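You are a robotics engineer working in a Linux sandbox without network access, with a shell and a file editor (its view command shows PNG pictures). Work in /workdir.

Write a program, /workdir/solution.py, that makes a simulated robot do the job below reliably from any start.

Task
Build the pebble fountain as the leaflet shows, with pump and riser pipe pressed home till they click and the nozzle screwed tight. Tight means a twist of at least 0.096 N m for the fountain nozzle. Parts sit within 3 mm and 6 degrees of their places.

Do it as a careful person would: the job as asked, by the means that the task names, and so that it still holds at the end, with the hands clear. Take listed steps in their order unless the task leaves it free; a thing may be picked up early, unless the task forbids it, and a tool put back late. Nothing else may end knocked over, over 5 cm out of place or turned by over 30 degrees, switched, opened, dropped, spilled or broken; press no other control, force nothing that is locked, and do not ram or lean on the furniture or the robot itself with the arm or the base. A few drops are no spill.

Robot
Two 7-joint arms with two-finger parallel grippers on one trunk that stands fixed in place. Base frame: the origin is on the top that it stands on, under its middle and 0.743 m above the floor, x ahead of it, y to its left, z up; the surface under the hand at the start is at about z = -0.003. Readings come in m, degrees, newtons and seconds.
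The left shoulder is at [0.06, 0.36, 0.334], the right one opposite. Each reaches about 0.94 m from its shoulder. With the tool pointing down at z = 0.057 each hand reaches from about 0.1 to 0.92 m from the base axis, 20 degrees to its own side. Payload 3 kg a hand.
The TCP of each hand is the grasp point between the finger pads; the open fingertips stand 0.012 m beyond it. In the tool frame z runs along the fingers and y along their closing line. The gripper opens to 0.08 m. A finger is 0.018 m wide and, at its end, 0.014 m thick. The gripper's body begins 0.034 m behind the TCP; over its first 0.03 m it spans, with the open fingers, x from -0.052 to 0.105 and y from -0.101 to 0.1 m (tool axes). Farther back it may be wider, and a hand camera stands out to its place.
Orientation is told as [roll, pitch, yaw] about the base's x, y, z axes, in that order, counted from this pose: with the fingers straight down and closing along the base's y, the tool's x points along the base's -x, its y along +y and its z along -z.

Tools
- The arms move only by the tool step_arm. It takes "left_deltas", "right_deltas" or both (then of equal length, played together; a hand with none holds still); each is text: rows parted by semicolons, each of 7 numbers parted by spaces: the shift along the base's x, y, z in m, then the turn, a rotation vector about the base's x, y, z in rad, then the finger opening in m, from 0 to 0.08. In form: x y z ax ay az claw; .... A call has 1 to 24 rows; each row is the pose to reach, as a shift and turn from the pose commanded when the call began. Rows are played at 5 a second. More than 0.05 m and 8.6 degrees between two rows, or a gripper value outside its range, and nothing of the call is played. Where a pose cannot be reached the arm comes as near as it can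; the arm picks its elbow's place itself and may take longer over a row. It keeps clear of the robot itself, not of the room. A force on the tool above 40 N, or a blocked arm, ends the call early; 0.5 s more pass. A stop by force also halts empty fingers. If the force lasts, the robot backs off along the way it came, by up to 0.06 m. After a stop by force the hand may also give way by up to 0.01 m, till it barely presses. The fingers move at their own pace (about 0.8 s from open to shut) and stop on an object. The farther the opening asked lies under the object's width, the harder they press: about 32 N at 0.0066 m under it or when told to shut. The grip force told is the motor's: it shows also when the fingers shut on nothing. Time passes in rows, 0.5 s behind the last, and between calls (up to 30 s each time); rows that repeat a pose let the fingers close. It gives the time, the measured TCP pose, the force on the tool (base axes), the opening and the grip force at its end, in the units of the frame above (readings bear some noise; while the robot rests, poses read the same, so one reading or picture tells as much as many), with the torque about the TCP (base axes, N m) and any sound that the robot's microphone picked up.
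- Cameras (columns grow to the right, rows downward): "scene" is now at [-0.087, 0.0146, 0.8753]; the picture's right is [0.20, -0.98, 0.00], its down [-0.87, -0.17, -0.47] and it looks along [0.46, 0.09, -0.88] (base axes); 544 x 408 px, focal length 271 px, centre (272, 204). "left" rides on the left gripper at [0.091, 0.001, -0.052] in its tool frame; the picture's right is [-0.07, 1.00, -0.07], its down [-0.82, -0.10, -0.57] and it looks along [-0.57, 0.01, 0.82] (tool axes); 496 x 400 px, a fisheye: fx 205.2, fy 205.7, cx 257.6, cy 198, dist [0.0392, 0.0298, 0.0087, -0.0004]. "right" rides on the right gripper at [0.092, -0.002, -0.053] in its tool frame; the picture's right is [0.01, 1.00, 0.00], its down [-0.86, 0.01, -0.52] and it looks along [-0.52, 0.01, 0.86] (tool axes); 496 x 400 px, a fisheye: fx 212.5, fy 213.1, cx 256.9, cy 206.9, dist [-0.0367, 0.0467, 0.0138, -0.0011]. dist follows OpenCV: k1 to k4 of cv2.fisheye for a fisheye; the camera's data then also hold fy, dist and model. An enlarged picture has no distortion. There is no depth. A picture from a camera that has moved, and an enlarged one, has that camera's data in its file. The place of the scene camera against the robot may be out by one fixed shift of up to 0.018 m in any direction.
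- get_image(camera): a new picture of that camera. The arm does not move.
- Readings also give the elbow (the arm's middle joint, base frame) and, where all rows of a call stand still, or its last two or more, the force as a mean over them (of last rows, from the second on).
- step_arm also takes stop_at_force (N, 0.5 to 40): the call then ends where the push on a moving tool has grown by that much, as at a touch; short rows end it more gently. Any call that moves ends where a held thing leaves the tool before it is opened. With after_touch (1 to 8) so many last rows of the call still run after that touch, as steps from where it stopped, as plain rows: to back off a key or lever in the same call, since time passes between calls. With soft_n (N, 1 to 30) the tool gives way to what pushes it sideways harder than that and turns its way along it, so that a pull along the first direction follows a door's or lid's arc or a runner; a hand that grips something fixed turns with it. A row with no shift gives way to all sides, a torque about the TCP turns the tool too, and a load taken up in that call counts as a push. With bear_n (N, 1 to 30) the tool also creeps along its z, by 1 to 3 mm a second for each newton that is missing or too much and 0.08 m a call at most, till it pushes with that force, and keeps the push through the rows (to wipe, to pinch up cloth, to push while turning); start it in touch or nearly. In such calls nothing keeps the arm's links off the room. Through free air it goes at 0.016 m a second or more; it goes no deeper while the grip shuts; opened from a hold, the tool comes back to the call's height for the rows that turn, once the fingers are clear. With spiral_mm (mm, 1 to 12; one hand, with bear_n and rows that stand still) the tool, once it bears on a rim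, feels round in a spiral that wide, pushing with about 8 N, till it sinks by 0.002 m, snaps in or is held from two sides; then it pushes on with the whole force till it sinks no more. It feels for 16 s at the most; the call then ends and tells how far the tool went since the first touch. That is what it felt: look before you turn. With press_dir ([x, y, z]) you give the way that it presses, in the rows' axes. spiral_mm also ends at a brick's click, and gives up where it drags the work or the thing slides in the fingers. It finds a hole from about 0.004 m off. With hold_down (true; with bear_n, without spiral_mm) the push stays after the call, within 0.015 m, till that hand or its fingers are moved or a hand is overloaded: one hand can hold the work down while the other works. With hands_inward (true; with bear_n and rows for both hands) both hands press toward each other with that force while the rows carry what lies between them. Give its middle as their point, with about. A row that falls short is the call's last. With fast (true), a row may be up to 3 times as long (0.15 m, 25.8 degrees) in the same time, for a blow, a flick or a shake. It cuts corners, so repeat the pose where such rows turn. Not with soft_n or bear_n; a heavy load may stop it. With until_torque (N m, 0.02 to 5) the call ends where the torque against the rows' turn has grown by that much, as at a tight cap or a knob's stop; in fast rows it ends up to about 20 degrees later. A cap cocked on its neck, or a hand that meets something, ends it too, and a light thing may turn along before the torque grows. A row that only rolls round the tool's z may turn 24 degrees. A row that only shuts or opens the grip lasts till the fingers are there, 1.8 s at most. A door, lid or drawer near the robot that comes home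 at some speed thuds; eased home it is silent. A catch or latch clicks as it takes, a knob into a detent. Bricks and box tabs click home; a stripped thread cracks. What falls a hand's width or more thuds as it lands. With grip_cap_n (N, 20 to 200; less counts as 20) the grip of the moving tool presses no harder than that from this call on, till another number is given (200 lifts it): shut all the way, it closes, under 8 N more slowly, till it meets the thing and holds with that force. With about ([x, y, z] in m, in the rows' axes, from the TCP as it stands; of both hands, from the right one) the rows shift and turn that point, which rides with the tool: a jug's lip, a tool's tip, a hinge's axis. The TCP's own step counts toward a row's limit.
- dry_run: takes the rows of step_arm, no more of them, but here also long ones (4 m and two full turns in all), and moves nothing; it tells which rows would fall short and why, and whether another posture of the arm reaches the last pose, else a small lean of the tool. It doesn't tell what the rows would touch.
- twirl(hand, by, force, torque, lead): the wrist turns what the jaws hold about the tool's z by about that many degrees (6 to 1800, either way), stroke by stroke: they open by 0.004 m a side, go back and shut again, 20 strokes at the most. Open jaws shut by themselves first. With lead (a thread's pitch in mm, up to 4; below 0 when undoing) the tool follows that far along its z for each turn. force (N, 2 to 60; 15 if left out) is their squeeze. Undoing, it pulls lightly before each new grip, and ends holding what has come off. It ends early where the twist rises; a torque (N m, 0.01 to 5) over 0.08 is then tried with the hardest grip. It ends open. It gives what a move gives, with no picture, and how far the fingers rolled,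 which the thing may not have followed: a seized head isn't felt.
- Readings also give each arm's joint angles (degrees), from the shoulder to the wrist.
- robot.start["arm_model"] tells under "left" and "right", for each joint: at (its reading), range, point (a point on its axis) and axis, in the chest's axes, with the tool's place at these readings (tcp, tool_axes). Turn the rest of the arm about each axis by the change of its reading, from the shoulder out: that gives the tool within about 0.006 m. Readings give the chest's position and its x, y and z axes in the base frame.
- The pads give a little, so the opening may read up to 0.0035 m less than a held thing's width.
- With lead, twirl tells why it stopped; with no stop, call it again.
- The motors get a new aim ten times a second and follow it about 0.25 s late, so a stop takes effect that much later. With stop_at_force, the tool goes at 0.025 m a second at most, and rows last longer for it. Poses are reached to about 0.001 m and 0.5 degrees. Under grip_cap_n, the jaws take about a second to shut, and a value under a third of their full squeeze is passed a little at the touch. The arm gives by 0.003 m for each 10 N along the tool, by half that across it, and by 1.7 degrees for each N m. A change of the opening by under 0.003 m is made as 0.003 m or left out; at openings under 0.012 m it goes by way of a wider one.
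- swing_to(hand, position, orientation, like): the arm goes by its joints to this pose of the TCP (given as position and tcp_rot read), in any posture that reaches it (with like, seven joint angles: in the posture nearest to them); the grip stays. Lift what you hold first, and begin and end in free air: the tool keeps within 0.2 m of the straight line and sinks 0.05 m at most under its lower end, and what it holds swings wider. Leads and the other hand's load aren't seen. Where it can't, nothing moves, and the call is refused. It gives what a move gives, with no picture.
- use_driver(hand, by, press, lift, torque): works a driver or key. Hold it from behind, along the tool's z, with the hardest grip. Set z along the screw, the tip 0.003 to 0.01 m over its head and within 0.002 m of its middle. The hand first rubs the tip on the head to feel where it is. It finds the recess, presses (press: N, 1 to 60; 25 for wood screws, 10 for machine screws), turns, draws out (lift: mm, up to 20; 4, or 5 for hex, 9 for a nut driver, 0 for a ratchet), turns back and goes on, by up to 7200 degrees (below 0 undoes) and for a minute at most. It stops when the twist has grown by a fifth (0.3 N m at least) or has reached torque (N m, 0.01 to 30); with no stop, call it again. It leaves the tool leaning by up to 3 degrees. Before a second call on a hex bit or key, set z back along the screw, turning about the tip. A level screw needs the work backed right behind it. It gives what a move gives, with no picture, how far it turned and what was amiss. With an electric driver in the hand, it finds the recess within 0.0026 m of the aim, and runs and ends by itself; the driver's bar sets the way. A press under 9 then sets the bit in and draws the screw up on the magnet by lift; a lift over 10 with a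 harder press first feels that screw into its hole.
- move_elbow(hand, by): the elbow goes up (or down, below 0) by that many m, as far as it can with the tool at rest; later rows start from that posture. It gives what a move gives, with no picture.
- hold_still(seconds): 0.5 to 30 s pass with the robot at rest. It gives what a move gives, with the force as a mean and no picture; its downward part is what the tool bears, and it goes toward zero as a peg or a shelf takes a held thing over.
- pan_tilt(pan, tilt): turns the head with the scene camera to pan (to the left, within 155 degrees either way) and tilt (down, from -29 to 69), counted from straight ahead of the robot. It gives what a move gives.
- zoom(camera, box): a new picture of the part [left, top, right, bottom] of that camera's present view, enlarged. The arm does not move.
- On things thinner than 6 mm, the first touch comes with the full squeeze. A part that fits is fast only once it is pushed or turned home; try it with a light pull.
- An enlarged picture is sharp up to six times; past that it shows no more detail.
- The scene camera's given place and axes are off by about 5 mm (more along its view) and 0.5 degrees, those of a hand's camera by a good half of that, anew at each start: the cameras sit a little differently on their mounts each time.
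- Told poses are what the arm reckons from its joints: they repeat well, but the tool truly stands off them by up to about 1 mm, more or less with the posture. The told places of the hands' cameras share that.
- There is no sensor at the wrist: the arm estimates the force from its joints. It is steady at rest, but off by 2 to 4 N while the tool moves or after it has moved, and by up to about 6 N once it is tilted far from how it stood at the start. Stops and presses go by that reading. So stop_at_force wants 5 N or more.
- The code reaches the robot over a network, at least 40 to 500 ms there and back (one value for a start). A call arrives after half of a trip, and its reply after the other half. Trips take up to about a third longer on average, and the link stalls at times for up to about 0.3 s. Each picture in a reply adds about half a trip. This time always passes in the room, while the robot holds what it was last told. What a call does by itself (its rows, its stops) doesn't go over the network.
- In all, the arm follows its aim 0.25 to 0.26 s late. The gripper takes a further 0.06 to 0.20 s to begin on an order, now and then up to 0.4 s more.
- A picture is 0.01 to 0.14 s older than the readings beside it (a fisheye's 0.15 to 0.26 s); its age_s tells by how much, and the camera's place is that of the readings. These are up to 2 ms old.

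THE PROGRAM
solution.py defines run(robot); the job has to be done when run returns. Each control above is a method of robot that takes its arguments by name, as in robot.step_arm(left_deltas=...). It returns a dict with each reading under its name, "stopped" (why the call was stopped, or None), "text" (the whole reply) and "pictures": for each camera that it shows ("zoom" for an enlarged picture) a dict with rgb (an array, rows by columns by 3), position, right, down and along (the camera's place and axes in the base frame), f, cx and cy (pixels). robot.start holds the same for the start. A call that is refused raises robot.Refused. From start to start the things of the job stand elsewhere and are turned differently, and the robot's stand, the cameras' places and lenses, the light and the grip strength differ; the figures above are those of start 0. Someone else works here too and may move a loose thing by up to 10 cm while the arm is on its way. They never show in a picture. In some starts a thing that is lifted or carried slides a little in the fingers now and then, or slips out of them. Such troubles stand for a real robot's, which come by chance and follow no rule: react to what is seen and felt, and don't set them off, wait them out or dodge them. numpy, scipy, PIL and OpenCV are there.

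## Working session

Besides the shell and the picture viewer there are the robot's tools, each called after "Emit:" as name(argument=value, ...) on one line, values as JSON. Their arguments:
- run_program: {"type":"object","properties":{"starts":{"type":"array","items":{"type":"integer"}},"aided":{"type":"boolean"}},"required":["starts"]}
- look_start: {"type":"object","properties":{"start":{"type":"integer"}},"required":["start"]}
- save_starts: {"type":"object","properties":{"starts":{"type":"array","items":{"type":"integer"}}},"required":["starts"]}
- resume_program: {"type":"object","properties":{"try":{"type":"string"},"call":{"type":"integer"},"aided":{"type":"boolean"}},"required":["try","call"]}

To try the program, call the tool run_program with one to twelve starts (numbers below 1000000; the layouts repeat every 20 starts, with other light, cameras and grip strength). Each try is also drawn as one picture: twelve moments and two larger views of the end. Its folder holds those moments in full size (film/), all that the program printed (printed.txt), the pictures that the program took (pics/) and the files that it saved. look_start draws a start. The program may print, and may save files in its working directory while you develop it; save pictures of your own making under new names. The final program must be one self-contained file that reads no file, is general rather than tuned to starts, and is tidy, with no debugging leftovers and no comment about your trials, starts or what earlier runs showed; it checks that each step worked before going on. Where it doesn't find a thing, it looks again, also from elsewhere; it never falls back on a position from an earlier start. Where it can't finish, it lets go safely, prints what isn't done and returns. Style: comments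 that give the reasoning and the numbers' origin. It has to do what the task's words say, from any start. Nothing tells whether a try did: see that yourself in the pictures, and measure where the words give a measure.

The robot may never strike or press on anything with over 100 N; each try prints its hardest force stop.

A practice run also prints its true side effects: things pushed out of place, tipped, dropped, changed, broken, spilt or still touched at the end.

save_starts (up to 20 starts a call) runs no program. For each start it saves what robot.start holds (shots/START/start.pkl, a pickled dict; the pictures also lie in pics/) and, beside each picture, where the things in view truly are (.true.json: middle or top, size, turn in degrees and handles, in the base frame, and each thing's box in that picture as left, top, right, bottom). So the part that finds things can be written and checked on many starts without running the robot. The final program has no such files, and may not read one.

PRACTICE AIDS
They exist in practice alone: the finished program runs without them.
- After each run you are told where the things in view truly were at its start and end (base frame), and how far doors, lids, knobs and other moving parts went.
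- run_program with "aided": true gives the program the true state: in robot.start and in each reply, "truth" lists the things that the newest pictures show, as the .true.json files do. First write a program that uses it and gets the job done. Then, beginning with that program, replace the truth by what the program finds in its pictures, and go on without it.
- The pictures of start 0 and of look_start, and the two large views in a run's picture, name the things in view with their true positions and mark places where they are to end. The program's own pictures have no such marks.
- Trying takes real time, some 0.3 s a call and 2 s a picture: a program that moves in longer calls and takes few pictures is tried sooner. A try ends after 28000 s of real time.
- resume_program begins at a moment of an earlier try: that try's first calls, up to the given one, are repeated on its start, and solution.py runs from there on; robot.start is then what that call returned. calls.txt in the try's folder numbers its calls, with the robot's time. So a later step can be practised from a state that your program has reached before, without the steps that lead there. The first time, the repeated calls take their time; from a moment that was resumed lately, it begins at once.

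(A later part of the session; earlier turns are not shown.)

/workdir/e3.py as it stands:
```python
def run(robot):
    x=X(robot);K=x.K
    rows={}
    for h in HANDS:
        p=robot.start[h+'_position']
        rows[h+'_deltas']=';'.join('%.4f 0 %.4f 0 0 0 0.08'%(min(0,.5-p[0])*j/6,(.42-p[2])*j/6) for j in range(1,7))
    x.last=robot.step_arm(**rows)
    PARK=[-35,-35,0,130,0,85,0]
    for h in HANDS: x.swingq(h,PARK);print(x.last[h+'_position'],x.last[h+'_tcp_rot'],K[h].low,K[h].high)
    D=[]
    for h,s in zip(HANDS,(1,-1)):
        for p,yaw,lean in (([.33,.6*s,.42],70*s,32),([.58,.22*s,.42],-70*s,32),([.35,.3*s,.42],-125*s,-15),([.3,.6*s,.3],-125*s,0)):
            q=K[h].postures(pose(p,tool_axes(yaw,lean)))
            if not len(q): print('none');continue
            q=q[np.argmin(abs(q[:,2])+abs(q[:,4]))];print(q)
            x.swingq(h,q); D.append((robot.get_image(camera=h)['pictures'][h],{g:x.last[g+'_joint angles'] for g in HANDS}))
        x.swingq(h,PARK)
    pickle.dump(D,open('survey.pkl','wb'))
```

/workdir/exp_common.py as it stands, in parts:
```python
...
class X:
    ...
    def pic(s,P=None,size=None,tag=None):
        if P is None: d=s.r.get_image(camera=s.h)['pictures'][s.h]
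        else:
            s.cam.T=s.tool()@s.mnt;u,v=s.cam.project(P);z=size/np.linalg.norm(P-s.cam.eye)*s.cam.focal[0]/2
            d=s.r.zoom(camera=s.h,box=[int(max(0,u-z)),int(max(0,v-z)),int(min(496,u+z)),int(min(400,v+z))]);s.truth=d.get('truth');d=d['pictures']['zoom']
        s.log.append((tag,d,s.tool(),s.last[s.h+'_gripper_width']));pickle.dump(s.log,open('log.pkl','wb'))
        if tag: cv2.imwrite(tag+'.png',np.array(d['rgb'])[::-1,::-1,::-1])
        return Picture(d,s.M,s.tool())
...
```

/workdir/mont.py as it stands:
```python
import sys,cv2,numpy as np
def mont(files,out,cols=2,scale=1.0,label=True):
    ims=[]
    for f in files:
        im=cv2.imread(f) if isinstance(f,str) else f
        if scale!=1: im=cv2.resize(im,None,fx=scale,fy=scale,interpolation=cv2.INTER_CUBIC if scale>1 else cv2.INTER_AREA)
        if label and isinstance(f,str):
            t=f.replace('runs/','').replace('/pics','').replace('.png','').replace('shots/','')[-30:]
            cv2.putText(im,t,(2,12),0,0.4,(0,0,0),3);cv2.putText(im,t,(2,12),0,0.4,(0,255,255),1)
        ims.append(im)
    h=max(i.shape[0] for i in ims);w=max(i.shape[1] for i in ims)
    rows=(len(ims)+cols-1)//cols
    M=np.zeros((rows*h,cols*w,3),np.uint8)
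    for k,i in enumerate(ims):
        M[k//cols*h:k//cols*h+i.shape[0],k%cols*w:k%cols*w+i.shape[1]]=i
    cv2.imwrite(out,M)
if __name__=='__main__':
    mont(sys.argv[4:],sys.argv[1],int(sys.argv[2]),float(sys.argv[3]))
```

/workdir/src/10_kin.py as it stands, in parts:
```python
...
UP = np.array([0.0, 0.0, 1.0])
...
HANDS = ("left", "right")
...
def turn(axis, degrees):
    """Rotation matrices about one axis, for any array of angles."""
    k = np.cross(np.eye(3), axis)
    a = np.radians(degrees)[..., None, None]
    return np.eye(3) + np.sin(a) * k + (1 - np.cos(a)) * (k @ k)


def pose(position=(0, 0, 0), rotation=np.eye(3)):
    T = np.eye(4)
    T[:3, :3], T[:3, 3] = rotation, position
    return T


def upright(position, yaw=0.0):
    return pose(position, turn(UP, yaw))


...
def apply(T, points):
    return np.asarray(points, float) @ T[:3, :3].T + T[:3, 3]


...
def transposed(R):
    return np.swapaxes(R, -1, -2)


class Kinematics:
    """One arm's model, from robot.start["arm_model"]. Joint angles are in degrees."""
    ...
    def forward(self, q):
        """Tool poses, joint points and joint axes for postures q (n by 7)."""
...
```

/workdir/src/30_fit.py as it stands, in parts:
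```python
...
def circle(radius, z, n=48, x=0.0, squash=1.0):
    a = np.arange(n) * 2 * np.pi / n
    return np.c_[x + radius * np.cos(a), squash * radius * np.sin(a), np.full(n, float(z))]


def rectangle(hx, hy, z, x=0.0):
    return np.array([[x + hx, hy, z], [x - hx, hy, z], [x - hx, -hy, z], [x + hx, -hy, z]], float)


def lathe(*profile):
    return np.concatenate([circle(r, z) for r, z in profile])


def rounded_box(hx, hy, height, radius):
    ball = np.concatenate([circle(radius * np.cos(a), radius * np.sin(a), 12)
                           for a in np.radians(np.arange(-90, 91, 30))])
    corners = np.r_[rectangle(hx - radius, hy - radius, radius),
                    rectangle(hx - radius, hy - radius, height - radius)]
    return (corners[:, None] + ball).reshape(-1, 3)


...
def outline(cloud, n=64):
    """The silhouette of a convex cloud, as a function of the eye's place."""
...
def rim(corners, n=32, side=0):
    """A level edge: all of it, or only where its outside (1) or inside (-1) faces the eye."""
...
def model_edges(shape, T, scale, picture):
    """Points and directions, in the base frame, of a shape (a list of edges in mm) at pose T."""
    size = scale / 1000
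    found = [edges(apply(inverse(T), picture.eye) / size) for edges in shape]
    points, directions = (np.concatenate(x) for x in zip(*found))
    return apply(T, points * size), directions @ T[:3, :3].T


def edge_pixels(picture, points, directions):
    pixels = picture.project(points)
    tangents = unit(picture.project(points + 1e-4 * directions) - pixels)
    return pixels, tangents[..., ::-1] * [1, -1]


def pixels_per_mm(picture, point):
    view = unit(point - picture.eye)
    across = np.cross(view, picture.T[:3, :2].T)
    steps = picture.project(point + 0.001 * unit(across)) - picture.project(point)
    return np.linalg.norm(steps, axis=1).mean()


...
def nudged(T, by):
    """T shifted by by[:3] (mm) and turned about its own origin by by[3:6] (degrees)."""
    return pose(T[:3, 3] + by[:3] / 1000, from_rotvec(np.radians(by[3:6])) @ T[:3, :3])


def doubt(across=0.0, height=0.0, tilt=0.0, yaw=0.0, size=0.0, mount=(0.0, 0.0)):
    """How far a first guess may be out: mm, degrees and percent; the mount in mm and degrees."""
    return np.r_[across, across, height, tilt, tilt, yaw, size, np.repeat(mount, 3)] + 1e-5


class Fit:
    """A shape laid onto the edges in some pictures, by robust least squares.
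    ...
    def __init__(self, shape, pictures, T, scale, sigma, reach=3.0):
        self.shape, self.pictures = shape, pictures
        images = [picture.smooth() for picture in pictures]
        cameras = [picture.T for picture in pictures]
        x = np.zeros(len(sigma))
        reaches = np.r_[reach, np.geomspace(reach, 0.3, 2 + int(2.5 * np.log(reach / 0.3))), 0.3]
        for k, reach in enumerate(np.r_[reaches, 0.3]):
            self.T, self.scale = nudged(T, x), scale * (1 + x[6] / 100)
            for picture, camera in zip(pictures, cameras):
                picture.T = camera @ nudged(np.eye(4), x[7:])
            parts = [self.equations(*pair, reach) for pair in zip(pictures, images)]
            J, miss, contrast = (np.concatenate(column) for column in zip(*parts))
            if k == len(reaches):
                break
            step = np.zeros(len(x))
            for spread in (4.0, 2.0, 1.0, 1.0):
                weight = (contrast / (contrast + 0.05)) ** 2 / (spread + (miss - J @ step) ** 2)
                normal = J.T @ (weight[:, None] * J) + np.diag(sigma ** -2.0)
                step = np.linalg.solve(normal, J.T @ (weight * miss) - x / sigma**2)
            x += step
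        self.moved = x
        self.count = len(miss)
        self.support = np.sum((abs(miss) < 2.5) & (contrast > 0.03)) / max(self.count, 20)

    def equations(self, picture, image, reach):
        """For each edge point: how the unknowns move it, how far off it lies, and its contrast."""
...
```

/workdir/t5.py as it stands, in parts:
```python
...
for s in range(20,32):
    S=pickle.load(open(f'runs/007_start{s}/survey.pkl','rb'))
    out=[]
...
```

View /workdir/tmp/a.png

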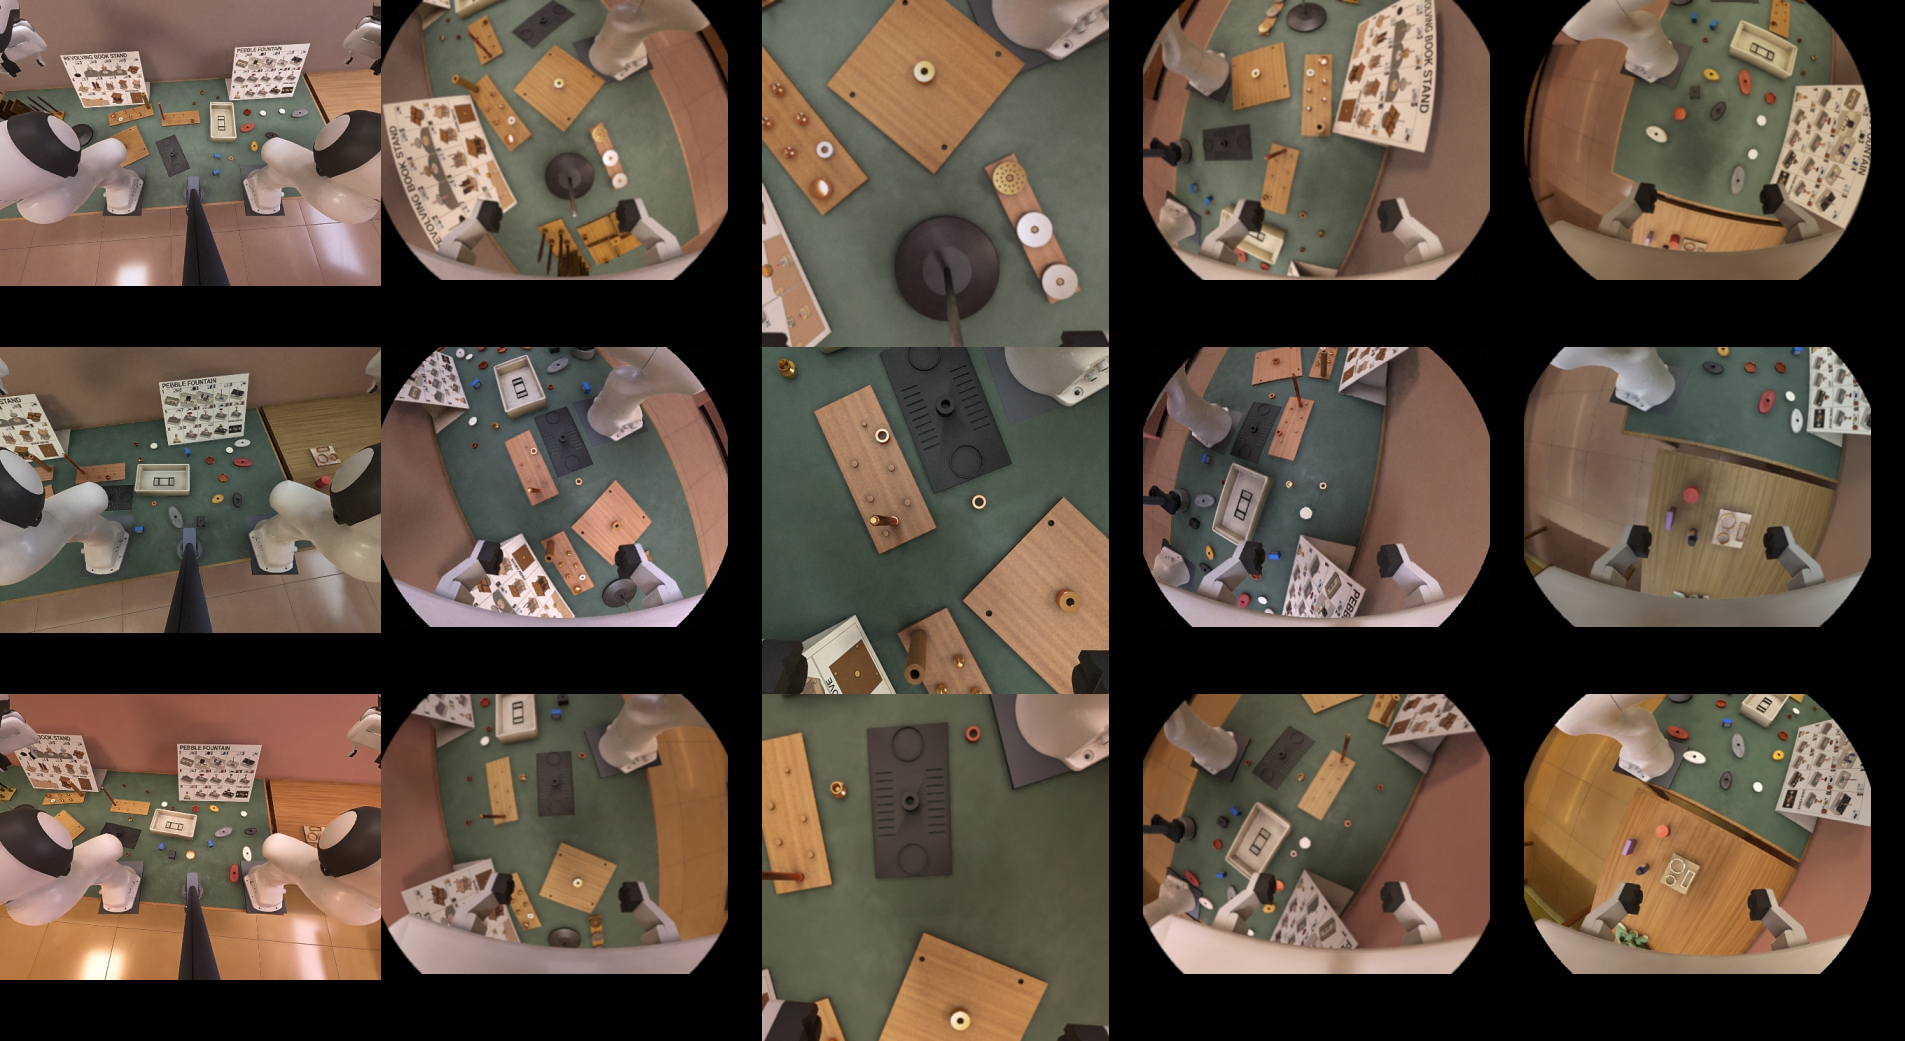

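```bash
cd /workdir && cat > src/15_body.py <<'E'


# ---------------------------------------------------------------- the robot's body

def box(x, y, z, pitch=0.0):
    """A box from its spans in mm, pitched about its middle: the map from the cube [-1, 1]^3 to metres."""
    spans = np.array([x, y, z]) / 1000
    return pose(spans.mean(1), turn([0, 1, 0], pitch) * np.ptp(spans, axis=1) / 2)


def skin(boxes, spacing):
    """Points on the faces of boxes, at most `spacing` apart."""
    found = []
    for B in boxes:
        counts = np.ceil(2 * np.linalg.norm(B[:3, :3], axis=0) / spacing).astype(int) + 1
        grid = np.stack(np.meshgrid(*(np.linspace(-1, 1, n) for n in counts)), -1).reshape(-1, 3)
        found.append(apply(B, grid[abs(grid).max(1) == 1]))
    return np.concatenate(found)


# The gripper in its tool frame: the data sheet's figures, refined on pictures of the hand.
PALM = [box((-22, 22), (-102, 102), (-50, -34)),
        box((-32, 32), (-104, 104), (-105, -50)),
        box((-45, 45), (-95, 95), (-145, -105)),        # wrist
        box((-53, -27), (-21, 21), (-81, -42)),         # housing opposite the camera
        box((22, 80), (-6, 6), (-91, -77), -24),        # camera stalk
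        box((75, 100), (-14, 14), (-80, -45), -42)]     # camera
FINGER_TIP, FINGER_HALF_WIDTH, WIDEST = 0.012, 0.009, 0.08


def fingers(opening):
    inner = 500 * opening
    return [B for side in (1, -1) for B in (
        box((-9, 9), (side * inner, side * (inner + 14)), (-6, 12)),
        box((-10.5, 10.5), (side * (inner + 5), side * (inner + 27)), (-40, -6)))]


def balls(centres, radius):
    """Spheres as rows of x, y, z and radius; `centres` lists arrays of equal shape."""
    centres = np.stack(centres, -2)
    return np.concatenate([centres, np.full(centres.shape[:-1] + (1,), radius)], -1)


HAND_BALLS = np.r_[balls([np.array([0, y, -0.07]) for y in np.linspace(-0.075, 0.075, 5)], 0.042),
                   balls([np.array([0, y, -0.125]) for y in (-0.05, 0, 0.05)], 0.048),
                   balls([np.array([x, 0, -0.065]) for x in (-0.035, 0.055, 0.087)], 0.025),
                   balls([np.array([0, y, -0.015]) for y in (-0.035, 0.035)], 0.02)]
# The post that carries the head: its foot, the plate on it and the pole, which leans back.
POST_BALLS = np.r_[balls([np.array([0, 0, z]) for z in (0.01, 0.04)], 0.052),
                   balls([np.array([x, 0, 0.09]) for x in (-0.06, -0.015, 0.03)], 0.034),
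                   balls(list(np.linspace([0, 0, 0.12], [-0.17, 0, 0.85], 20)), 0.03),
                   balls([np.array([-0.12, 0, 0.88])], 0.1)]


def stand_balls(shoulder):
    """The part of an arm that never moves, from the table up to the shoulder."""
    return np.r_[shoulder[:2], 0, 0] + np.array([
        [-0.005, 0, 0.02, 0.085], [-0.07, 0, 0.03, 0.1], [0, 0, 0.09, 0.07], [0, 0, 0.15, 0.065],
        [0, 0, 0.21, 0.065], [0, 0, 0.27, 0.075]])


def arm_balls(kinematics, q):
    """For postures q: the tool poses, and spheres round the upper arm, the forearm and the hand."""
    T, points, axes = kinematics.forward(q)
    p, a = np.swapaxes(points, 0, 1), np.swapaxes(axes, 0, 1)
    back = a[4] * np.sign(np.sum(a[4] * (p[3] - p[4]), 1, keepdims=True))
    upper = [balls([p[1] + s * a[1] for s in (-0.06, 0.06)], 0.068),
             balls([p[1] + s * (p[2] - p[1]) for s in (0.25, 0.45, 0.65, 0.85)], 0.067)]
    fore = [balls([p[3] + s * a[3] for s in (-0.05, 0.05)] + [p[4] + s * back for s in (0.2, 0.26, 0.32)], 0.062),
            balls([p[4] + s * back + t * a[5] for s in (0, 0.07, 0.14) for t in (-0.075, 0.075)], 0.05),
            balls([p[4]] + [p[6] - s * T[:, :3, 2] for s in (0.02, 0.07, 0.12)], 0.052)]
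    hand = np.tile(HAND_BALLS, (len(T), 1, 1))
    hand[..., :3] = carried(T, HAND_BALLS[:, :3])
    return T, np.concatenate(upper, 1), np.concatenate(fore, 1), hand


def carried(tools, points):
    """Tool-frame points under each of several tool poses."""
    return points @ transposed(tools[:, :3, :3]) + tools[:, None, :3, 3]


def gap(these, those):
    """The least distance between two sets of spheres, for each posture."""
    a, b = these[..., :3], those[..., :3]
    squared = np.sum(a * a, -1)[..., :, None] + np.sum(b * b, -1)[..., None, :] - 2 * a @ transposed(b)
    return (np.sqrt(abs(squared)) - these[..., :, None, 3] - those[..., None, :, 3]).min((-1, -2))


def cubes(spheres):
    """Boxes that hide about as much as the spheres do."""
    return [pose(ball[:3], 0.85 * ball[3] * np.eye(3)) for ball in spheres]
E
cat > src/20_cam.py <<'E'


# ---------------------------------------------------------------- pictures

DARK_LEVEL = 12.0  # grey levels added before the logarithm, to keep down the grain in the dark
# Hue counts double against lightness: an edge in hue is never a shadow's.
OPPONENT = np.array([[1 / 3, 1 / 3, 1 / 3], [1.5, -1.5, 0], [0.5, 0.5, -1]], np.float32)


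class Picture:
    """A picture with its camera.

    `mount` is the correction to the camera's told pose; `screens` are boxes that may hide things.
    """

    def __init__(self, data, mount=np.eye(4), screens=()):
        self.rgb = np.ascontiguousarray(data["rgb"], np.uint8)
        self.size = np.array(self.rgb.shape[1::-1])
        self.told = pose(data["position"], np.array([data["right"], data["down"], data["along"]]).T)
        self.T = self.told @ mount
        self.focal = np.array([data["f"], data.get("fy", data["f"])])
        self.centre = np.array([data["cx"], data["cy"]]) - 0.5  # told from the picture's corner
        self.dist = data.get("dist")
        self.screens = list(screens)

    @property
    def eye(self):
        return self.T[:3, 3]

    def project(self, points):
        """Pixels of base-frame points; those behind the camera land far outside."""
        c = (np.asarray(points, float) - self.eye) @ self.T[:3, :3]
        if self.dist is None:
            return self.centre + self.focal * c[..., :2] / np.maximum(c[..., 2:], 1e-4)
        r = np.hypot(c[..., 0], c[..., 1]) + 1e-12
        a = np.minimum(np.arctan2(r, c[..., 2]), 1.6)
        a = a * np.polyval(np.r_[self.dist[::-1], 1], a * a)
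        return self.centre + self.focal * c[..., :2] * (a / r)[..., None]

    def holds(self, pixels, margin=4):
        inside = np.all((pixels >= margin) & (pixels <= self.size - 1 - margin), -1)
        if self.dist is not None:  # a fisheye's picture ends at a circle nearly as wide as its frame
            inside &= np.linalg.norm(pixels - self.centre, axis=-1) < 0.47 * self.size[0]
        return inside

    def shows(self, points):
        """Which points lie in the picture with no screen between them and the lens."""
        seen = self.holds(self.project(points))
        if self.screens:
            into = np.linalg.inv(self.screens)
            eye = carried(into, self.eye[None])
            rays = carried(into, points) - eye + 1e-12
            middle, half = -eye / rays, 1 / abs(rays)
            enter, leave = (middle - half).max(2), (middle + half).min(2)
            housing = 0.02 / np.linalg.norm(points - self.eye, axis=1)
            seen &= ~np.any((housing < enter) & (enter < np.minimum(leave, 1)), 0)
        return seen

    def sample(self, pixels, image):
        return cv2.remap(image, np.clip(pixels, -9, 9999).astype(np.float32), None, cv2.INTER_LINEAR,
                         borderMode=cv2.BORDER_REPLICATE)

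    def marked(self, points, mask):
        """Which points fall on the true pixels of a mask."""
        pixels = self.project(points)
        u = np.clip(np.rint(pixels), 0, self.size - 1).astype(int)
        return mask[u[..., 1], u[..., 0]] & self.holds(pixels, 0)

    def silhouette(self, clouds, grow=0):
        """The mask of some convex clouds, grown by so many pixels."""
        mask = np.zeros(self.rgb.shape[:2], np.uint8)
        for cloud in clouds:
            pixels = self.project(cloud)
            if self.holds(pixels, 0).any():
                cv2.fillConvexPoly(mask, cv2.convexHull(np.rint(pixels.clip(-9999, 9999)).astype(np.int32)), 1)
        return cv2.dilate(mask, disc(grow)) > 0

    def smooth(self, blur=1.0):
        return cv2.GaussianBlur(self.rgb.astype(np.float32), (0, 0), blur)


def disc(radius):
    steps = np.arange(-int(radius + 0.5), int(radius + 0.5) + 1)
    return np.uint8(np.hypot(*np.meshgrid(steps, steps)) <= radius + 0.5)
E
cat > src/40_parts.py <<'E'


# ---------------------------------------------------------------- the kit

class Kind:
    """A sort of part, in mm, with its origin in the middle of its underside.

    solids: convex clouds, the main body first; rims: further edges that show in pictures;
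    period: the turn (degrees) after which it looks the same, 0 if it is round;
    grip: the width between the fingers and the height of the TCP; leans: how the hand may lean.
    """

    def __init__(self, name, solids, rims=(), period=0, grip=(0, 0), leans=(0,)):
        self.name, self.solids, self.period, self.leans = name, solids, period, leans
        self.width, self.grip_height = grip
        self.shape = [outline(solid, 32 if k else 64) for k, solid in enumerate(solids)] + list(rims)
        self.height = max(solid[:, 2].max() for solid in solids)
        self.radius = np.hypot(*solids[0].T[:2]).max()


def slab(hx, hy, low, high, x=0.0, y=0.0):
    return np.r_[rectangle(hx, hy, low, x), rectangle(hx, hy, high, x)] + [0, y, 0]


def pebble(name, half_length, half_width, height, waves, leans):
    """A flattened ellipsoid; `waves` are the Fourier terms (percent) of its uneven outline."""
    a = np.arange(48) * 2 * np.pi / 48
    terms = np.concatenate([[np.cos(k * a), np.sin(k * a)] for k in range(1, len(waves) // 2 + 1)])
    loop = circle(1, 0) * [half_length, half_width, 0] * (1 + np.dot(waves, terms) / 100)[:, None]
    cloud = np.concatenate([loop * np.cos(e) ** 0.6 + UP * height / 2 * (1 + np.sin(e) / np.sin(1.3))
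                            for e in np.linspace(-1.3, 1.3, 9)])
    return Kind(name + " pebble", [cloud], [rim(circle(6.4, height), 24)], 360, (2 * half_width, 13), leans)


# Sizes were measured on enlarged pictures of the parts. A kit is larger or smaller than this by a
# few percent as a whole; that factor is measured on the basin.
# Leaning by 45 degrees lets the pipe pass beside the palm, so a part can be taken down along it.
# Leaning the other way keeps the palm off the finished stack when the candles go in.
THREADING, BESIDE_STACK = (45, 0, 20, -20), (-20,)
BASIN = Kind("basin", [rounded_box(125.5, 72.5, 62, 4)], period=180)
BOARD = Kind("board", [slab(122.5, 52.5, 0, 9.6)], period=180)
PUMP = Kind("pump", [rounded_box(21.25, 17.4, 29, 2.8), lathe((4.3, 29), (4.3, 37.7), (3.4, 38.7))],
            period=180, grip=(34.8, 24))
FILTER = Kind("filter", [rounded_box(9.65, 17.4, 32.9, 1.9)], period=180, grip=(34.8, 28))
PIPE = Kind("pipe", [lathe((7.65, 0), (7.65, 11.7)), lathe((5.8, 12), (5.8, 161.8), (4.6, 163.8)),
                     lathe((3.8, 165), (3.8, 172), (3.1, 173))], grip=(11.6, 152))
DECK = Kind("deck", [slab(117.3, 64.2, 0, 3.9), lathe((14.4, 3.9), (14.4, 19.3))], [rim(circle(6.3, 19.3), 24)],
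            180, (28.8, 20.5), (45,))
RING = Kind("ring", [lathe((9.8, 0), (10.6, 0.8), (10.6, 10.8), (9.8, 11.6))], [rim(circle(6.3, 11.6))],
            grip=(21.2, 13), leans=THREADING)
NOZZLE = Kind("nozzle", [lathe((12, 0), (12.5, 0.5), (12.5, 13.3))],
              [rim(circle(8.7, 23.3)), rim(circle(7.2, 23.3), 16)], grip=(25, 14))
CUP = Kind("cup", [lathe((22.55, 0), (22.55, 12.6))], [rim(circle(19.2, 12.6))], grip=(45.1, 19), leans=BESIDE_STACK)
LIGHT = Kind("tea light", [lathe((18.4, 0), (18.4, 15.4))], [rim(circle(18.4, 15.4), 32, 1)],
             grip=(36.8, 22), leans=BESIDE_STACK)
GREY = pebble("grey", 58, 25.5, 17.4, [0, 0], THREADING)
RED = pebble("red", 50, 24.5, 17.4, [0, 0], THREADING)
WHITE = pebble("white", 43.5, 23, 16.4, [0, 0], THREADING)
BLACK = pebble("black", 36.5, 21, 16.4, [0, 0], THREADING)
YELLOW = pebble("yellow", 31, 19.5, 15.5, [0, 0], THREADING)

# The leaflet's steps in their order: the part, then its place in the basin's frame (mm along the
# basin, mm above the table) and its turn in the leaflet's view from above (degrees).
STEPS = [(PUMP, 0, 10.3, 0), (FILTER, -37.7, 10.3, 0), (FILTER, 37.7, 10.3, 0), (PIPE, 0, 39, 0),
         (DECK, 0, 52.7, 0), (GREY, 0, 72.3, 0),
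         (RING, 0, 89.3, 0), (RED, 0, 100.9, 25), (RING, 0, 118.3, 0), (WHITE, 0, 129.9, -20),
         (RING, 0, 146.3, 0), (BLACK, 0, 157.9, 15), (RING, 0, 174.3, 0), (YELLOW, 0, 185.9, -10),
         (NOZZLE, 0, 203.3, 0), (CUP, -88, 56.6, 0), (CUP, 88, 56.6, 0), (LIGHT, -88, 60.5, 0), (LIGHT, 88, 60.5, 0)]
E
cat > src/50_find.py <<'E'


# ---------------------------------------------------------------- finding things

# The stretch of table that is mapped (m): all that the hands can reach.
MAP_FROM, MAP_TO = np.array([-0.3, -1.1]), np.array([1.1, 1.1])
FINE, COARSE = 0.002, 0.01


def map_cells(step, z):
    x, y = (low + step * np.arange(round((high - low) / step)) for low, high in zip(MAP_FROM, MAP_TO))
    return np.stack(np.meshgrid(x, y, [z], indexing="ij"), -1)[:, :, 0]


def tones(picture):
    """For each pixel, in logarithms: green over red, green over blue, and lightness."""
    log = np.log(picture.smooth() + DARK_LEVEL)
    return np.dstack([log[..., 1] - log[..., 0], log[..., 1] - log[..., 2], log.mean(2)])


# How far the tones of a bare surface stray: shade changes its lightness far more than its hue.
MAT_SPREAD, WOOD_SPREAD = np.array([0.08, 0.12, 1.1]), np.array([0.1, 0.18, 0.3])


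def mat_tone(picture, table):
    """The mat is the greenest of the common tones on the table ahead."""
    points = map_cells(0.02, table)[20:48, 30:80].reshape(-1, 3)
    found = picture.sample(picture.project(points[picture.shows(points)])[None], tones(picture))[0]
    scaled = found / MAT_SPREAD
    common = cKDTree(scaled).query_ball_point(scaled, 0.5, return_length=True)
    return found[np.argmax(common * (common > common.max() / 4) * np.exp(10 * found[:, 0]))]


def alike(picture, tone, spread):
    """The pixels of about this tone, after letting it settle on what this picture holds."""
    off = (tones(picture) - tone) / spread
    for _ in range(2):
        near = off[::4, ::4][np.linalg.norm(off[::4, ::4], axis=2) < 1]
        if len(near) > 300:
            off -= np.median(near, 0)
    off[..., 2] = np.maximum(1.5 * off[..., 2], -off[..., 2])  # shade goes deeper than sheen goes bright
    return np.linalg.norm(off, axis=2) < 1


class Thing:
    def __init__(self, kind, T, scale, quality=1.0):
        self.kind, self.T, self.scale, self.quality = kind, T, scale, quality

    @property
    def place(self):
        return self.T[:3, 3]

    def solids(self):
        return [apply(self.T, solid * self.scale / 1000) for solid in self.kind.solids]

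    def boxes(self):
        return [self.T @ box(*(self.scale * np.array([s.min(0), s.max(0)]).T)) for s in self.kind.solids]

    def footprint(self):
        return cv2.convexHull(np.float32(1000 * self.solids()[0][:, :2]))

    def overlaps(self, other):
        a, b = self.footprint(), other.footprint()
        return cv2.intersectConvexConvex(a, b)[0] > 0.2 * min(cv2.contourArea(a), cv2.contourArea(b))


class Search:
    """Looks for parts that stand at height z in one picture; `bare` marks the empty ground in it."""

    def __init__(self, picture, bare, z, within=None):
        self.picture, self.bare, self.z = picture, bare, z
        coarse = map_cells(5 * COARSE, z)
        if within is None:
            within = coarse[picture.holds(picture.project(coarse), 0)]
        low, high = within.min(0) - 0.05, within.max(0) + 0.05
        self.cells = np.stack(np.meshgrid(*(np.arange(low[k], high[k], FINE) for k in (0, 1)), [z],
                                          indexing="ij"), -1)[:, :, 0]
        # Ground that shows through a part's hole (13 mm) does not count as ground.
        ground = cv2.medianBlur(np.uint8(picture.marked(self.cells, bare)), 3)
        self.ground = cv2.morphologyEx(ground, cv2.MORPH_OPEN, disc(0.007 / FINE))
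        self.inland = 1000 * FINE * cv2.distanceTransform(1 - self.ground, cv2.DIST_L2, 5)

    def patches(self, kind, step):
        """Groups of places where an island in the ground is about as wide as the part."""
        body = kind.solids[0]
        half_width, height = np.ptp(body[:, :2], axis=0).min() / 2, body[:, 2].max()
        around = 2 * int((kind.radius + 0.3 * height + 15) / 1000 / FINE) + 1
        # A straight shore leaves this share of ground in the window; an island leaves more.
        shore = 0.5 - self.inland / (1000 * FINE * around)
        fits = cv2.blur(np.float32(self.ground), (around, around)) > shore + 0.05
        fits &= (self.inland > 0.75 * half_width) & (self.inland < 1.15 * half_width + 0.5 * height + 3)
        every = max(1, round(step / 1000 / FINE))
        labels, count = ndimage.label(fits[::every, ::every], np.ones((3, 3)))
        eye = self.picture.eye
        for label, window in enumerate(ndimage.find_objects(labels), 1):
            places = self.cells[::every, ::every][window][labels[window] == label]
            yield places + (eye - places) * [1, 1, 0] * height / 2000 / (eye[2] - self.z)

    def best_match(self, kind, scale, places, step, image):
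        """The place and turn at which the part's edges meet the most contrast."""
        picture, middle = self.picture, places.mean(0)
        apart = max(1.0, 0.8 * step * pixels_per_mm(picture, middle))
        best = 0, None
        for yaw in np.linspace(0, 180, int(kind.radius / step) + 4 if kind.period else 1, endpoint=False):
            points, directions = (x[::3] for x in model_edges(kind.shape, upright(middle, yaw), scale, picture))
            across = apart * edge_pixels(picture, points, directions)[1]
            pixels = picture.project(points + (places - middle)[:, None])
            contrast = np.linalg.norm(picture.sample(pixels + across, image) - picture.sample(pixels - across, image),
                                      axis=2)
            score = np.mean(contrast / (contrast + 0.15) * picture.holds(pixels), 1)
            if score.max() > best[0]:
                best = score.max(), upright(places[score.argmax()], yaw)
        return best

    def standing_free(self, thing):
        """The share of a thing's silhouette that is not ground and has ground just outside it."""
        picture, clouds = self.picture, thing.solids()
        size = pixels_per_mm(picture, thing.place)
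        inside, near, far = (picture.silhouette(clouds, grow) for grow in (0, 1.5 + size, 2.5 + 2 * size))
        return self.bare[far & ~near].mean() * (1 - self.bare[inside].mean()) if inside.any() else 0.0

    def sightings(self, kind, scale, size_doubt=0.0):
        step = max(2.0, kind.radius / 20)
        image = np.log(self.picture.smooth(0.7 + 0.15 * step) + DARK_LEVEL) @ OPPONENT.T
        matches = [self.best_match(kind, scale, places, step, image) for places in self.patches(kind, step)]
        found = []
        for score, T in sorted(matches, key=lambda match: -match[0])[:6]:
            if score > 0.4:
                sigma = doubt(across=2 * step, yaw=10 * bool(kind.period), size=size_doubt)
                fit = fit_either_way(kind, [self.picture], T, scale, sigma, 1.2 * step)
                thing = Thing(kind, fit.T, fit.scale)
                thing.quality = fit.support * fit.seen ** 0.5 * (0.4 + 0.6 * self.standing_free(thing))
                thing.debug = score, fit.support, fit.seen
                found.append(thing)
        return found


def fit_either_way(kind, pictures, T, *more):
    """A pebble's ends differ only a little, so both are tried."""
    ways = (0, 180) if kind.period == 360 else (0,)
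    return max((Fit(kind.shape, pictures, T @ upright([0, 0, 0], way), *more) for way in ways),
               key=lambda fit: fit.closeness)
E
python3 - <<'E'
import re
s=open('/workdir/src/30_fit.py').read()
s=s.replace('''        self.moved = x
        self.count = len(miss)
        self.support = np.sum((abs(miss) < 2.5) & (contrast > 0.03)) / max(self.count, 20)
''','''        self.moved = x
        self.seen = len(miss) / sum(len(model_edges(shape, self.T, 1, picture)[0]) for picture in pictures)
        self.support = np.sum((contrast > 0.03) & (abs(miss) < 2.5)) / max(len(miss), 20)
        self.closeness = np.sum((contrast > 0.03) / (1 + miss**2)) / max(len(miss), 20)
''')
open('/workdir/src/30_fit.py','w').write(s)
E
cat > lib.py <<'E'
import glob,pickle,time,sys
for f in sorted(glob.glob('src/*.py')): exec(compile(open(f).read(),f,'exec'))
from mont import mont
np.set_printoptions(suppress=True,precision=2,linewidth=200)
SURV=sorted(glob.glob('runs/02[78]_start*/survey.pkl'))
STARTS=[int(f[14:16]) for f in SURV]
def surv(s): return pickle.load(open([f for f in SURV if f'start{s}/' in f][0],'rb'))
def survpics(S):
    K={h:Kinematics(S['start'],h) for h in HANDS};out=[]
    for cam,key,d,L in S['pics']:
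        sc=cubes(POST_BALLS[:-1])
        for h in HANDS:
            T,u,f,_=arm_balls(K[h],L[h+'_joint angles'])
            sc+=cubes(np.r_[u[0],f[0],stand_balls(K[h].shoulder)])+[T[0]@B for B in PALM+fingers(.08)]
        p=Picture(d,screens=sc);p.camera=cam;p.whole=key!='zoom';out.append(p)
    return out
def drawon(pic,things,gamma=.7,label=True):
    im=(255*(pic.rgb[:,:,::-1]/255.)**gamma).astype(np.uint8)
    for t in things:
        P,_=model_edges(t.kind.shape if hasattr(t,'kind') else t.shape,t.T,t.scale,pic)
        U=pic.project(P)[pic.shows(P)]
        for u in U: cv2.circle(im,tuple((u*16).round().astype(int)),14,(255,0,255),-1,cv2.LINE_AA,4)
        if len(U) and label and hasattr(t,'kind'): cv2.putText(im,'%s %.2f'%(t.kind.name[:3],t.quality),tuple(U.max(0).astype(int)),0,.4,(0,255,255),1)
    return im
NAMES={'fountain basin':BASIN,'filter cartridge':FILTER,'candle cup':CUP,'white pebble':WHITE,'grey pebble':GREY,'fountain deck':DECK,'black pebble':BLACK,'red pebble':RED,'tea light':LIGHT,'spacer ring':RING,'fountain pump':PUMP,'yellow pebble':YELLOW}
E
cat > t6.py <<'E'
exec(open('lib.py').read())
ims=[]
for s in STARTS:
    t0=time.time()
    S=surv(s);P=survpics(S);tr=S['truth'][0];z=-.003
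    found=[]
    for p in P:
        if p.whole: tone=mat_tone(p,z)
        p.bare=alike(p,tone,MAT_SPREAD)
        if p.whole:
            f=Search(p,p.bare,z).sightings(BASIN,1,4);found.append(max(f,key=lambda t:t.quality) if f else None)
            if s in (43,45,48,55):
                im=drawon(p,f);im[p.bare]=im[p.bare]//2+np.uint8([0,100,0]);ims.append(im)
    print(s,[f and ('%.2f'%f.quality,int(1000*np.linalg.norm(f.place[:2]-tr['centre'][:2]))) for f in found],'%.1f'%(time.time()-t0))
mont(ims,'tmp/a.png',5,.7)
E
python3 t6.py
```

```text
40 [('0.91', 7), ('0.49', 23), ('0.70', 6), ('0.47', 464), ('0.30', 477)] 1.6
41 [('0.47', 317), ('0.84', 11), ('0.68', 13), ('0.29', 461), ('0.24', 42)] 1.8
42 [('0.62', 17), ('0.40', 372), ('0.45', 589), ('0.27', 88), ('0.44', 11)] 1.8
43 [('0.67', 14), ('0.34', 634), ('0.43', 477), ('0.94', 4), ('0.70', 3)] 2.0
44 [('0.86', 16), ('0.75', 5), ('0.90', 3), ('0.35', 569), ('0.28', 575)] 1.7
45 [('0.66', 5), ('0.56', 12), ('0.66', 6), ('0.53', 426), ('0.31', 30)] 1.7
46 [('0.55', 19), ('0.77', 5), ('0.66', 6), ('0.44', 437), ('0.27', 424)] 1.7
47 [('0.47', 23), ('0.76', 2), ('0.56', 6), ('0.38', 480), ('0.28', 11)] 1.8
48 [('0.90', 25), ('0.67', 10), ('0.80', 5), ('0.43', 464), ('0.29', 38)] 2.0
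49 [('0.89', 10), ('0.39', 631), ('0.66', 3), ('0.60', 22), ('0.43', 6)] 1.8
52 [('0.95', 18), ('0.95', 4), ('0.86', 5), ('0.22', 484), ('0.18', 476)] 1.7
53 [('0.66', 11), ('0.61', 3), ('0.70', 4), ('0.39', 444), ('0.38', 452)] 2.0
54 [('0.92', 24), ('0.94', 2), ('0.50', 7), ('0.32', 415), ('0.29', 498)] 1.8
55 [('0.85', 18), ('0.35', 1161), ('0.39', 608), ('0.90', 5), ('0.99', 3)] 2.0
56 [('0.98', 16), ('0.44', 591), ('0.47', 14), ('0.67', 8), ('0.45', 7)] 1.9
57 [('0.72', 7), ('0.83', 8), ('0.72', 8), ('0.52', 448), ('0.41', 14)] 1.7
58 [('0.67', 9), ('0.47', 689), ('0.61', 5), ('0.25', 463), ('0.49', 8)] 1.6
59 [('0.66', 25), ('0.77', 7), ('0.64', 8), ('0.34', 482), ('0.47', 14)] 1.6
```

View /workdir/tmp/a.png

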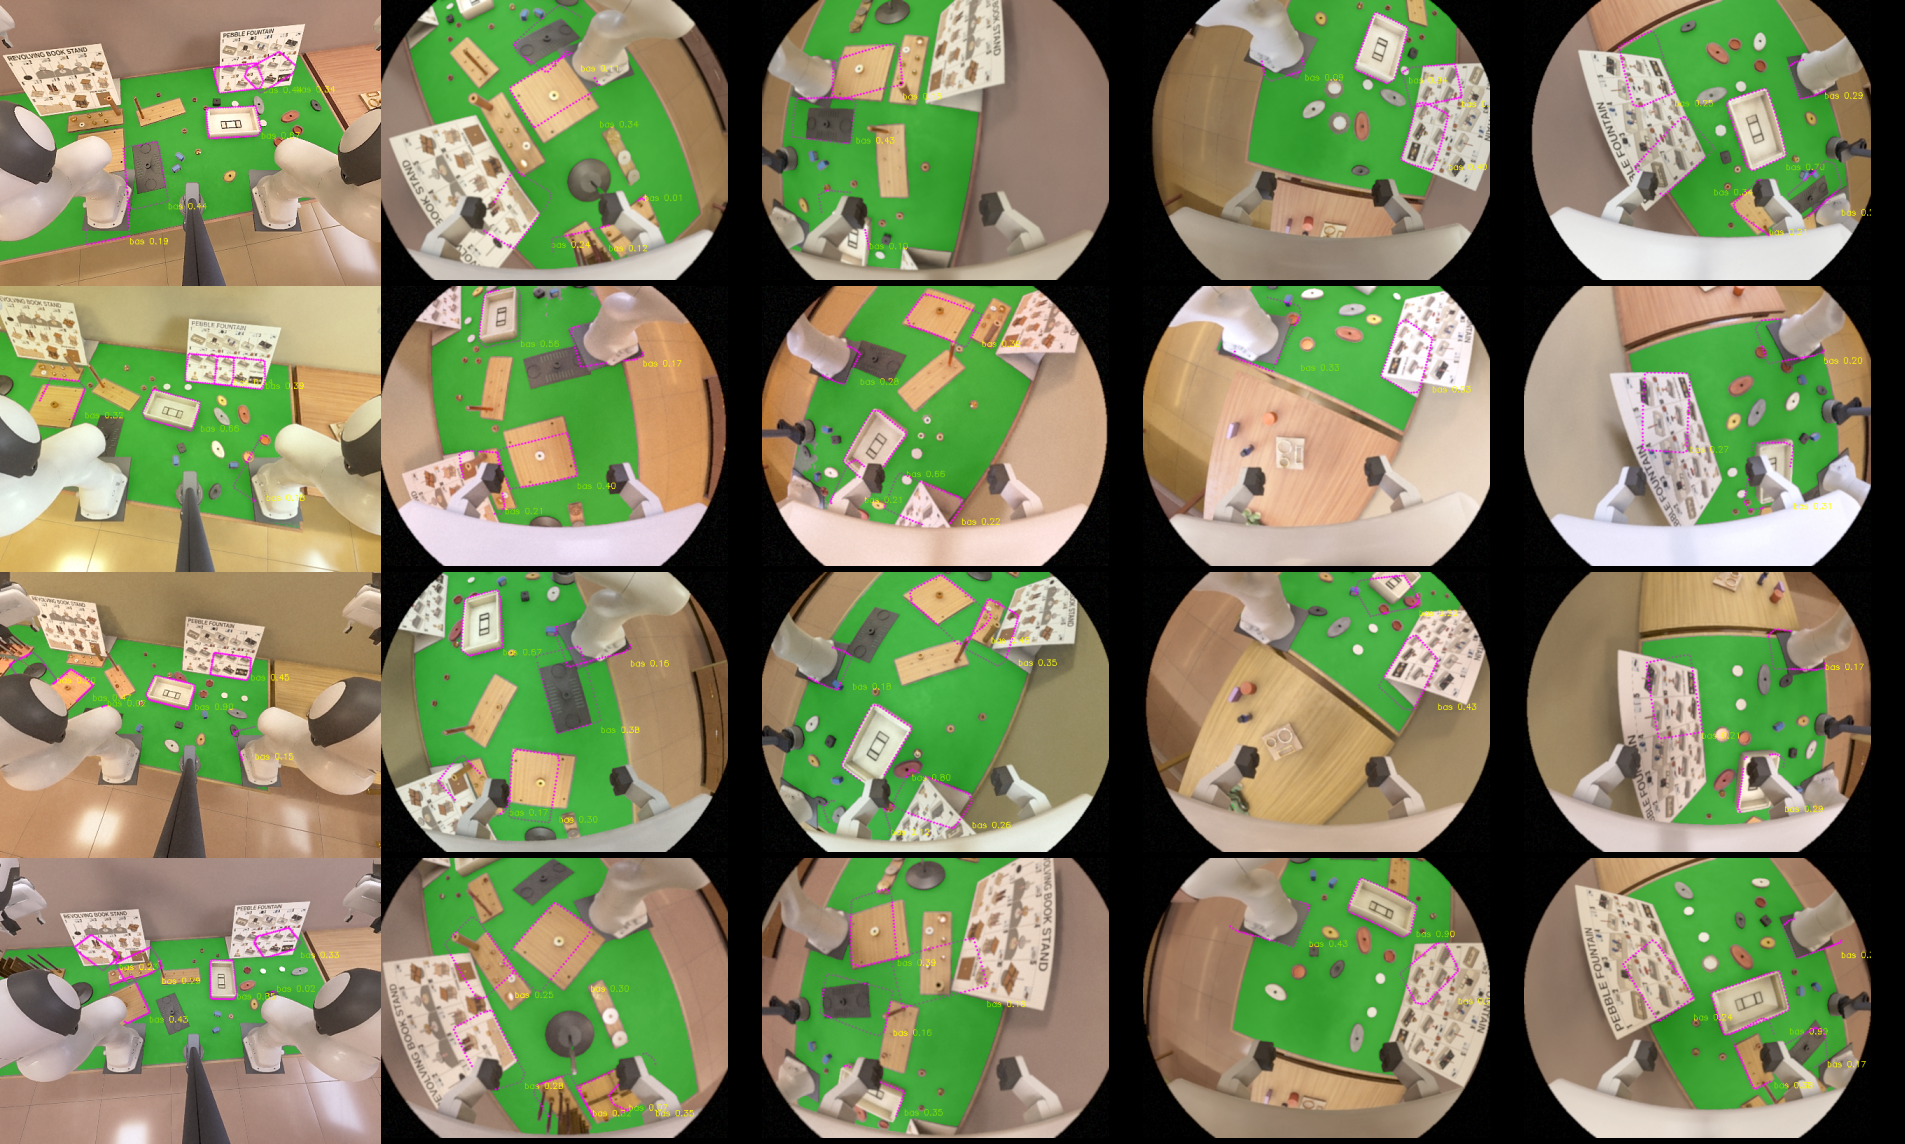

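```bash
cd /workdir && cat > t7.py <<'E'
exec(open('lib.py').read())
D=pickle.load(open('runs/009_start20/dims.pkl','rb'))
M=nudged(np.eye(4),np.array([0.87,1.13,2.26,.23,.21,-.17]))
ims=[]
for j,(d,T) in enumerate(D['basin']):
    p=Picture(d,M,[T@B for B in PALM+fingers(.08)])
    f=Fit(BASIN.shape,[p],upright([.40687,.14204,-.003],-99.85),1,doubt(2,0,0,1,1),2)
    print(j,f.moved[:7],'%.2f %.2f %.2f'%(f.support,f.seen,f.closeness))
    if f.seen>.5 and len(ims)<6: ims.append(drawon(p,[f],1))
for s in (41,47):
    S=surv(s);P=survpics(S);p=P[0];p.bare=alike(p,mat_tone(p,0),MAT_SPREAD)
    f=Search(p,p.bare,-.003).sightings(BASIN,1,4);print([(t.place,t.scale,t.debug) for t in f])
    u,v=p.project(np.array(S['truth'][0]['centre'])).astype(int)
    ims.append(cv2.resize(drawon(p,f,1,False)[v-62:v+62,u-62:u+62],None,fx=4,fy=4))
mont(ims,'tmp/a.png',4,.9)
E
python3 t7.py
```

```text
0 [0. 0. 0. 0. 0. 0. 0.] 0.00 0.00 0.00
1 [ 0.04  0.06  0.   -0.   -0.    0.02  0.54] 0.98 0.83 0.87
2 [0. 0. 0. 0. 0. 0. 0.] 0.00 0.00 0.00
3 [-0.07  0.12  0.   -0.    0.   -0.01  0.35] 0.93 0.92 0.81
4 [0. 0. 0. 0. 0. 0. 0.] 0.00 0.00 0.00
5 [ 0.18 -0.13  0.   -0.    0.    0.02  0.58] 0.95 0.92 0.80
6 [ 1.89 -0.33  0.    0.    0.    0.08 -0.34] 0.35 0.11 0.34
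7 [ 3.21 -0.15  0.   -0.   -0.   -0.13  0.43] 0.96 0.86 0.76
8 [0. 0. 0. 0. 0. 0. 0.] 0.00 0.00 0.00
9 [-0.09 -0.35  0.   -0.    0.    0.09  0.47] 0.93 0.88 0.84
10 [0. 0. 0. 0. 0. 0. 0.] 0.00 0.00 0.00
11 [ 0.11 -0.01  0.   -0.    0.    0.09  0.38] 0.93 0.67 0.87
12 [0. 0. 0. 0. 0. 0. 0.] 0.00 0.00 0.00
13 [-0.05 -0.12  0.   -0.    0.    0.04  0.34] 0.95 0.86 0.83
14 [0. 0. 0. 0. 0. 0. 0.] 0.00 0.00 0.00
15 [ 0.99 -0.07  0.    0.    0.   -0.01  0.23] 0.84 0.86 0.65
16 [0. 0. 0. 0. 0. 0. 0.] 0.00 0.00 0.00
17 [-0.97 -0.02  0.   -0.   -0.   -0.01  0.35] 0.85 0.86 0.71
18 [0. 0. 0. 0. 0. 0. 0.] 0.00 0.00 0.00
19 [ 0.09 -0.37  0.   -0.    0.    0.05  0.31] 0.94 1.00 0.88
20 [0. 0. 0. 0. 0. 0. 0.] 0.00 0.00 0.00
21 [ 0.14  0.14  0.   -0.    0.    0.06  0.47] 0.95 1.00 0.89
22 [0. 0. 0. 0. 0. 0. 0.] 0.00 0.00 0.00
23 [-0.05 -1.1   0.    0.   -0.    0.07  0.23] 0.86 1.00 0.63
24 [0. 0. 0. 0. 0. 0. 0.] 0.00 0.00 0.00
25 [ 0.58  0.07  0.   -0.    0.    0.02  0.04] 0.90 0.94 0.56
[(array([ 0.39,  0.16, -0.  ]), np.float64(0.9193814116203736), (np.float32(0.6655207), np.float64(0.78125), 1.0)), (array([ 0.65, -0.01, -0.  ]), np.float64(0.9644288931807289), (np.float32(0.5453369), np.float64(0.6875), 1.0)), (array([ 0.36,  0.77, -0.  ]), np.float64(1.001648018645889), (np.float32(0.526869), np.float64(0.8095238095238095), 0.328125)), (array([ 0.65, -0.23, -0.  ]), np.float64(1.014652607945558), (np.float32(0.52184224), np.float64(0.546875), 1.0)), (array([ 0.19,  0.51, -0.  ]), np.float64(1.0), (np.float32(0.45980692), np.float64(0.0), 0.0))]
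[(array([ 0.4 ,  0.11, -0.  ]), np.float64(0.9763355444368105), (np.float32(0.6774761), np.float64(0.6875), 1.0)), (array([ 0.45,  0.73, -0.  ]), np.float64(0.9821398887249702), (np.float32(0.6213586), np.float64(0.717948717948718), 0.609375)), (array([ 0.63, -0.29, -0.  ]), np.float64(0.9941596996676608), (np.float32(0.60213834), np.float64(0.671875), 1.0)), (array([ 0.67, -0.08, -0.  ]), np.float64(0.9996919155554866), (np.float32(0.5525599), np.float64(0.65625), 1.0)), (array([ 0.32,  0.49, -0.  ]), np.float64(1.0493885313909743), (np.float32(0.48331478), np.float64(0.7368421052631579), 0.59375)), (array([ 0.5 ,  0.38, -0.  ]), np.float64(0.9811350299759424), (np.float32(0.46185884), np.float64(0.34375), 1.0))]
```

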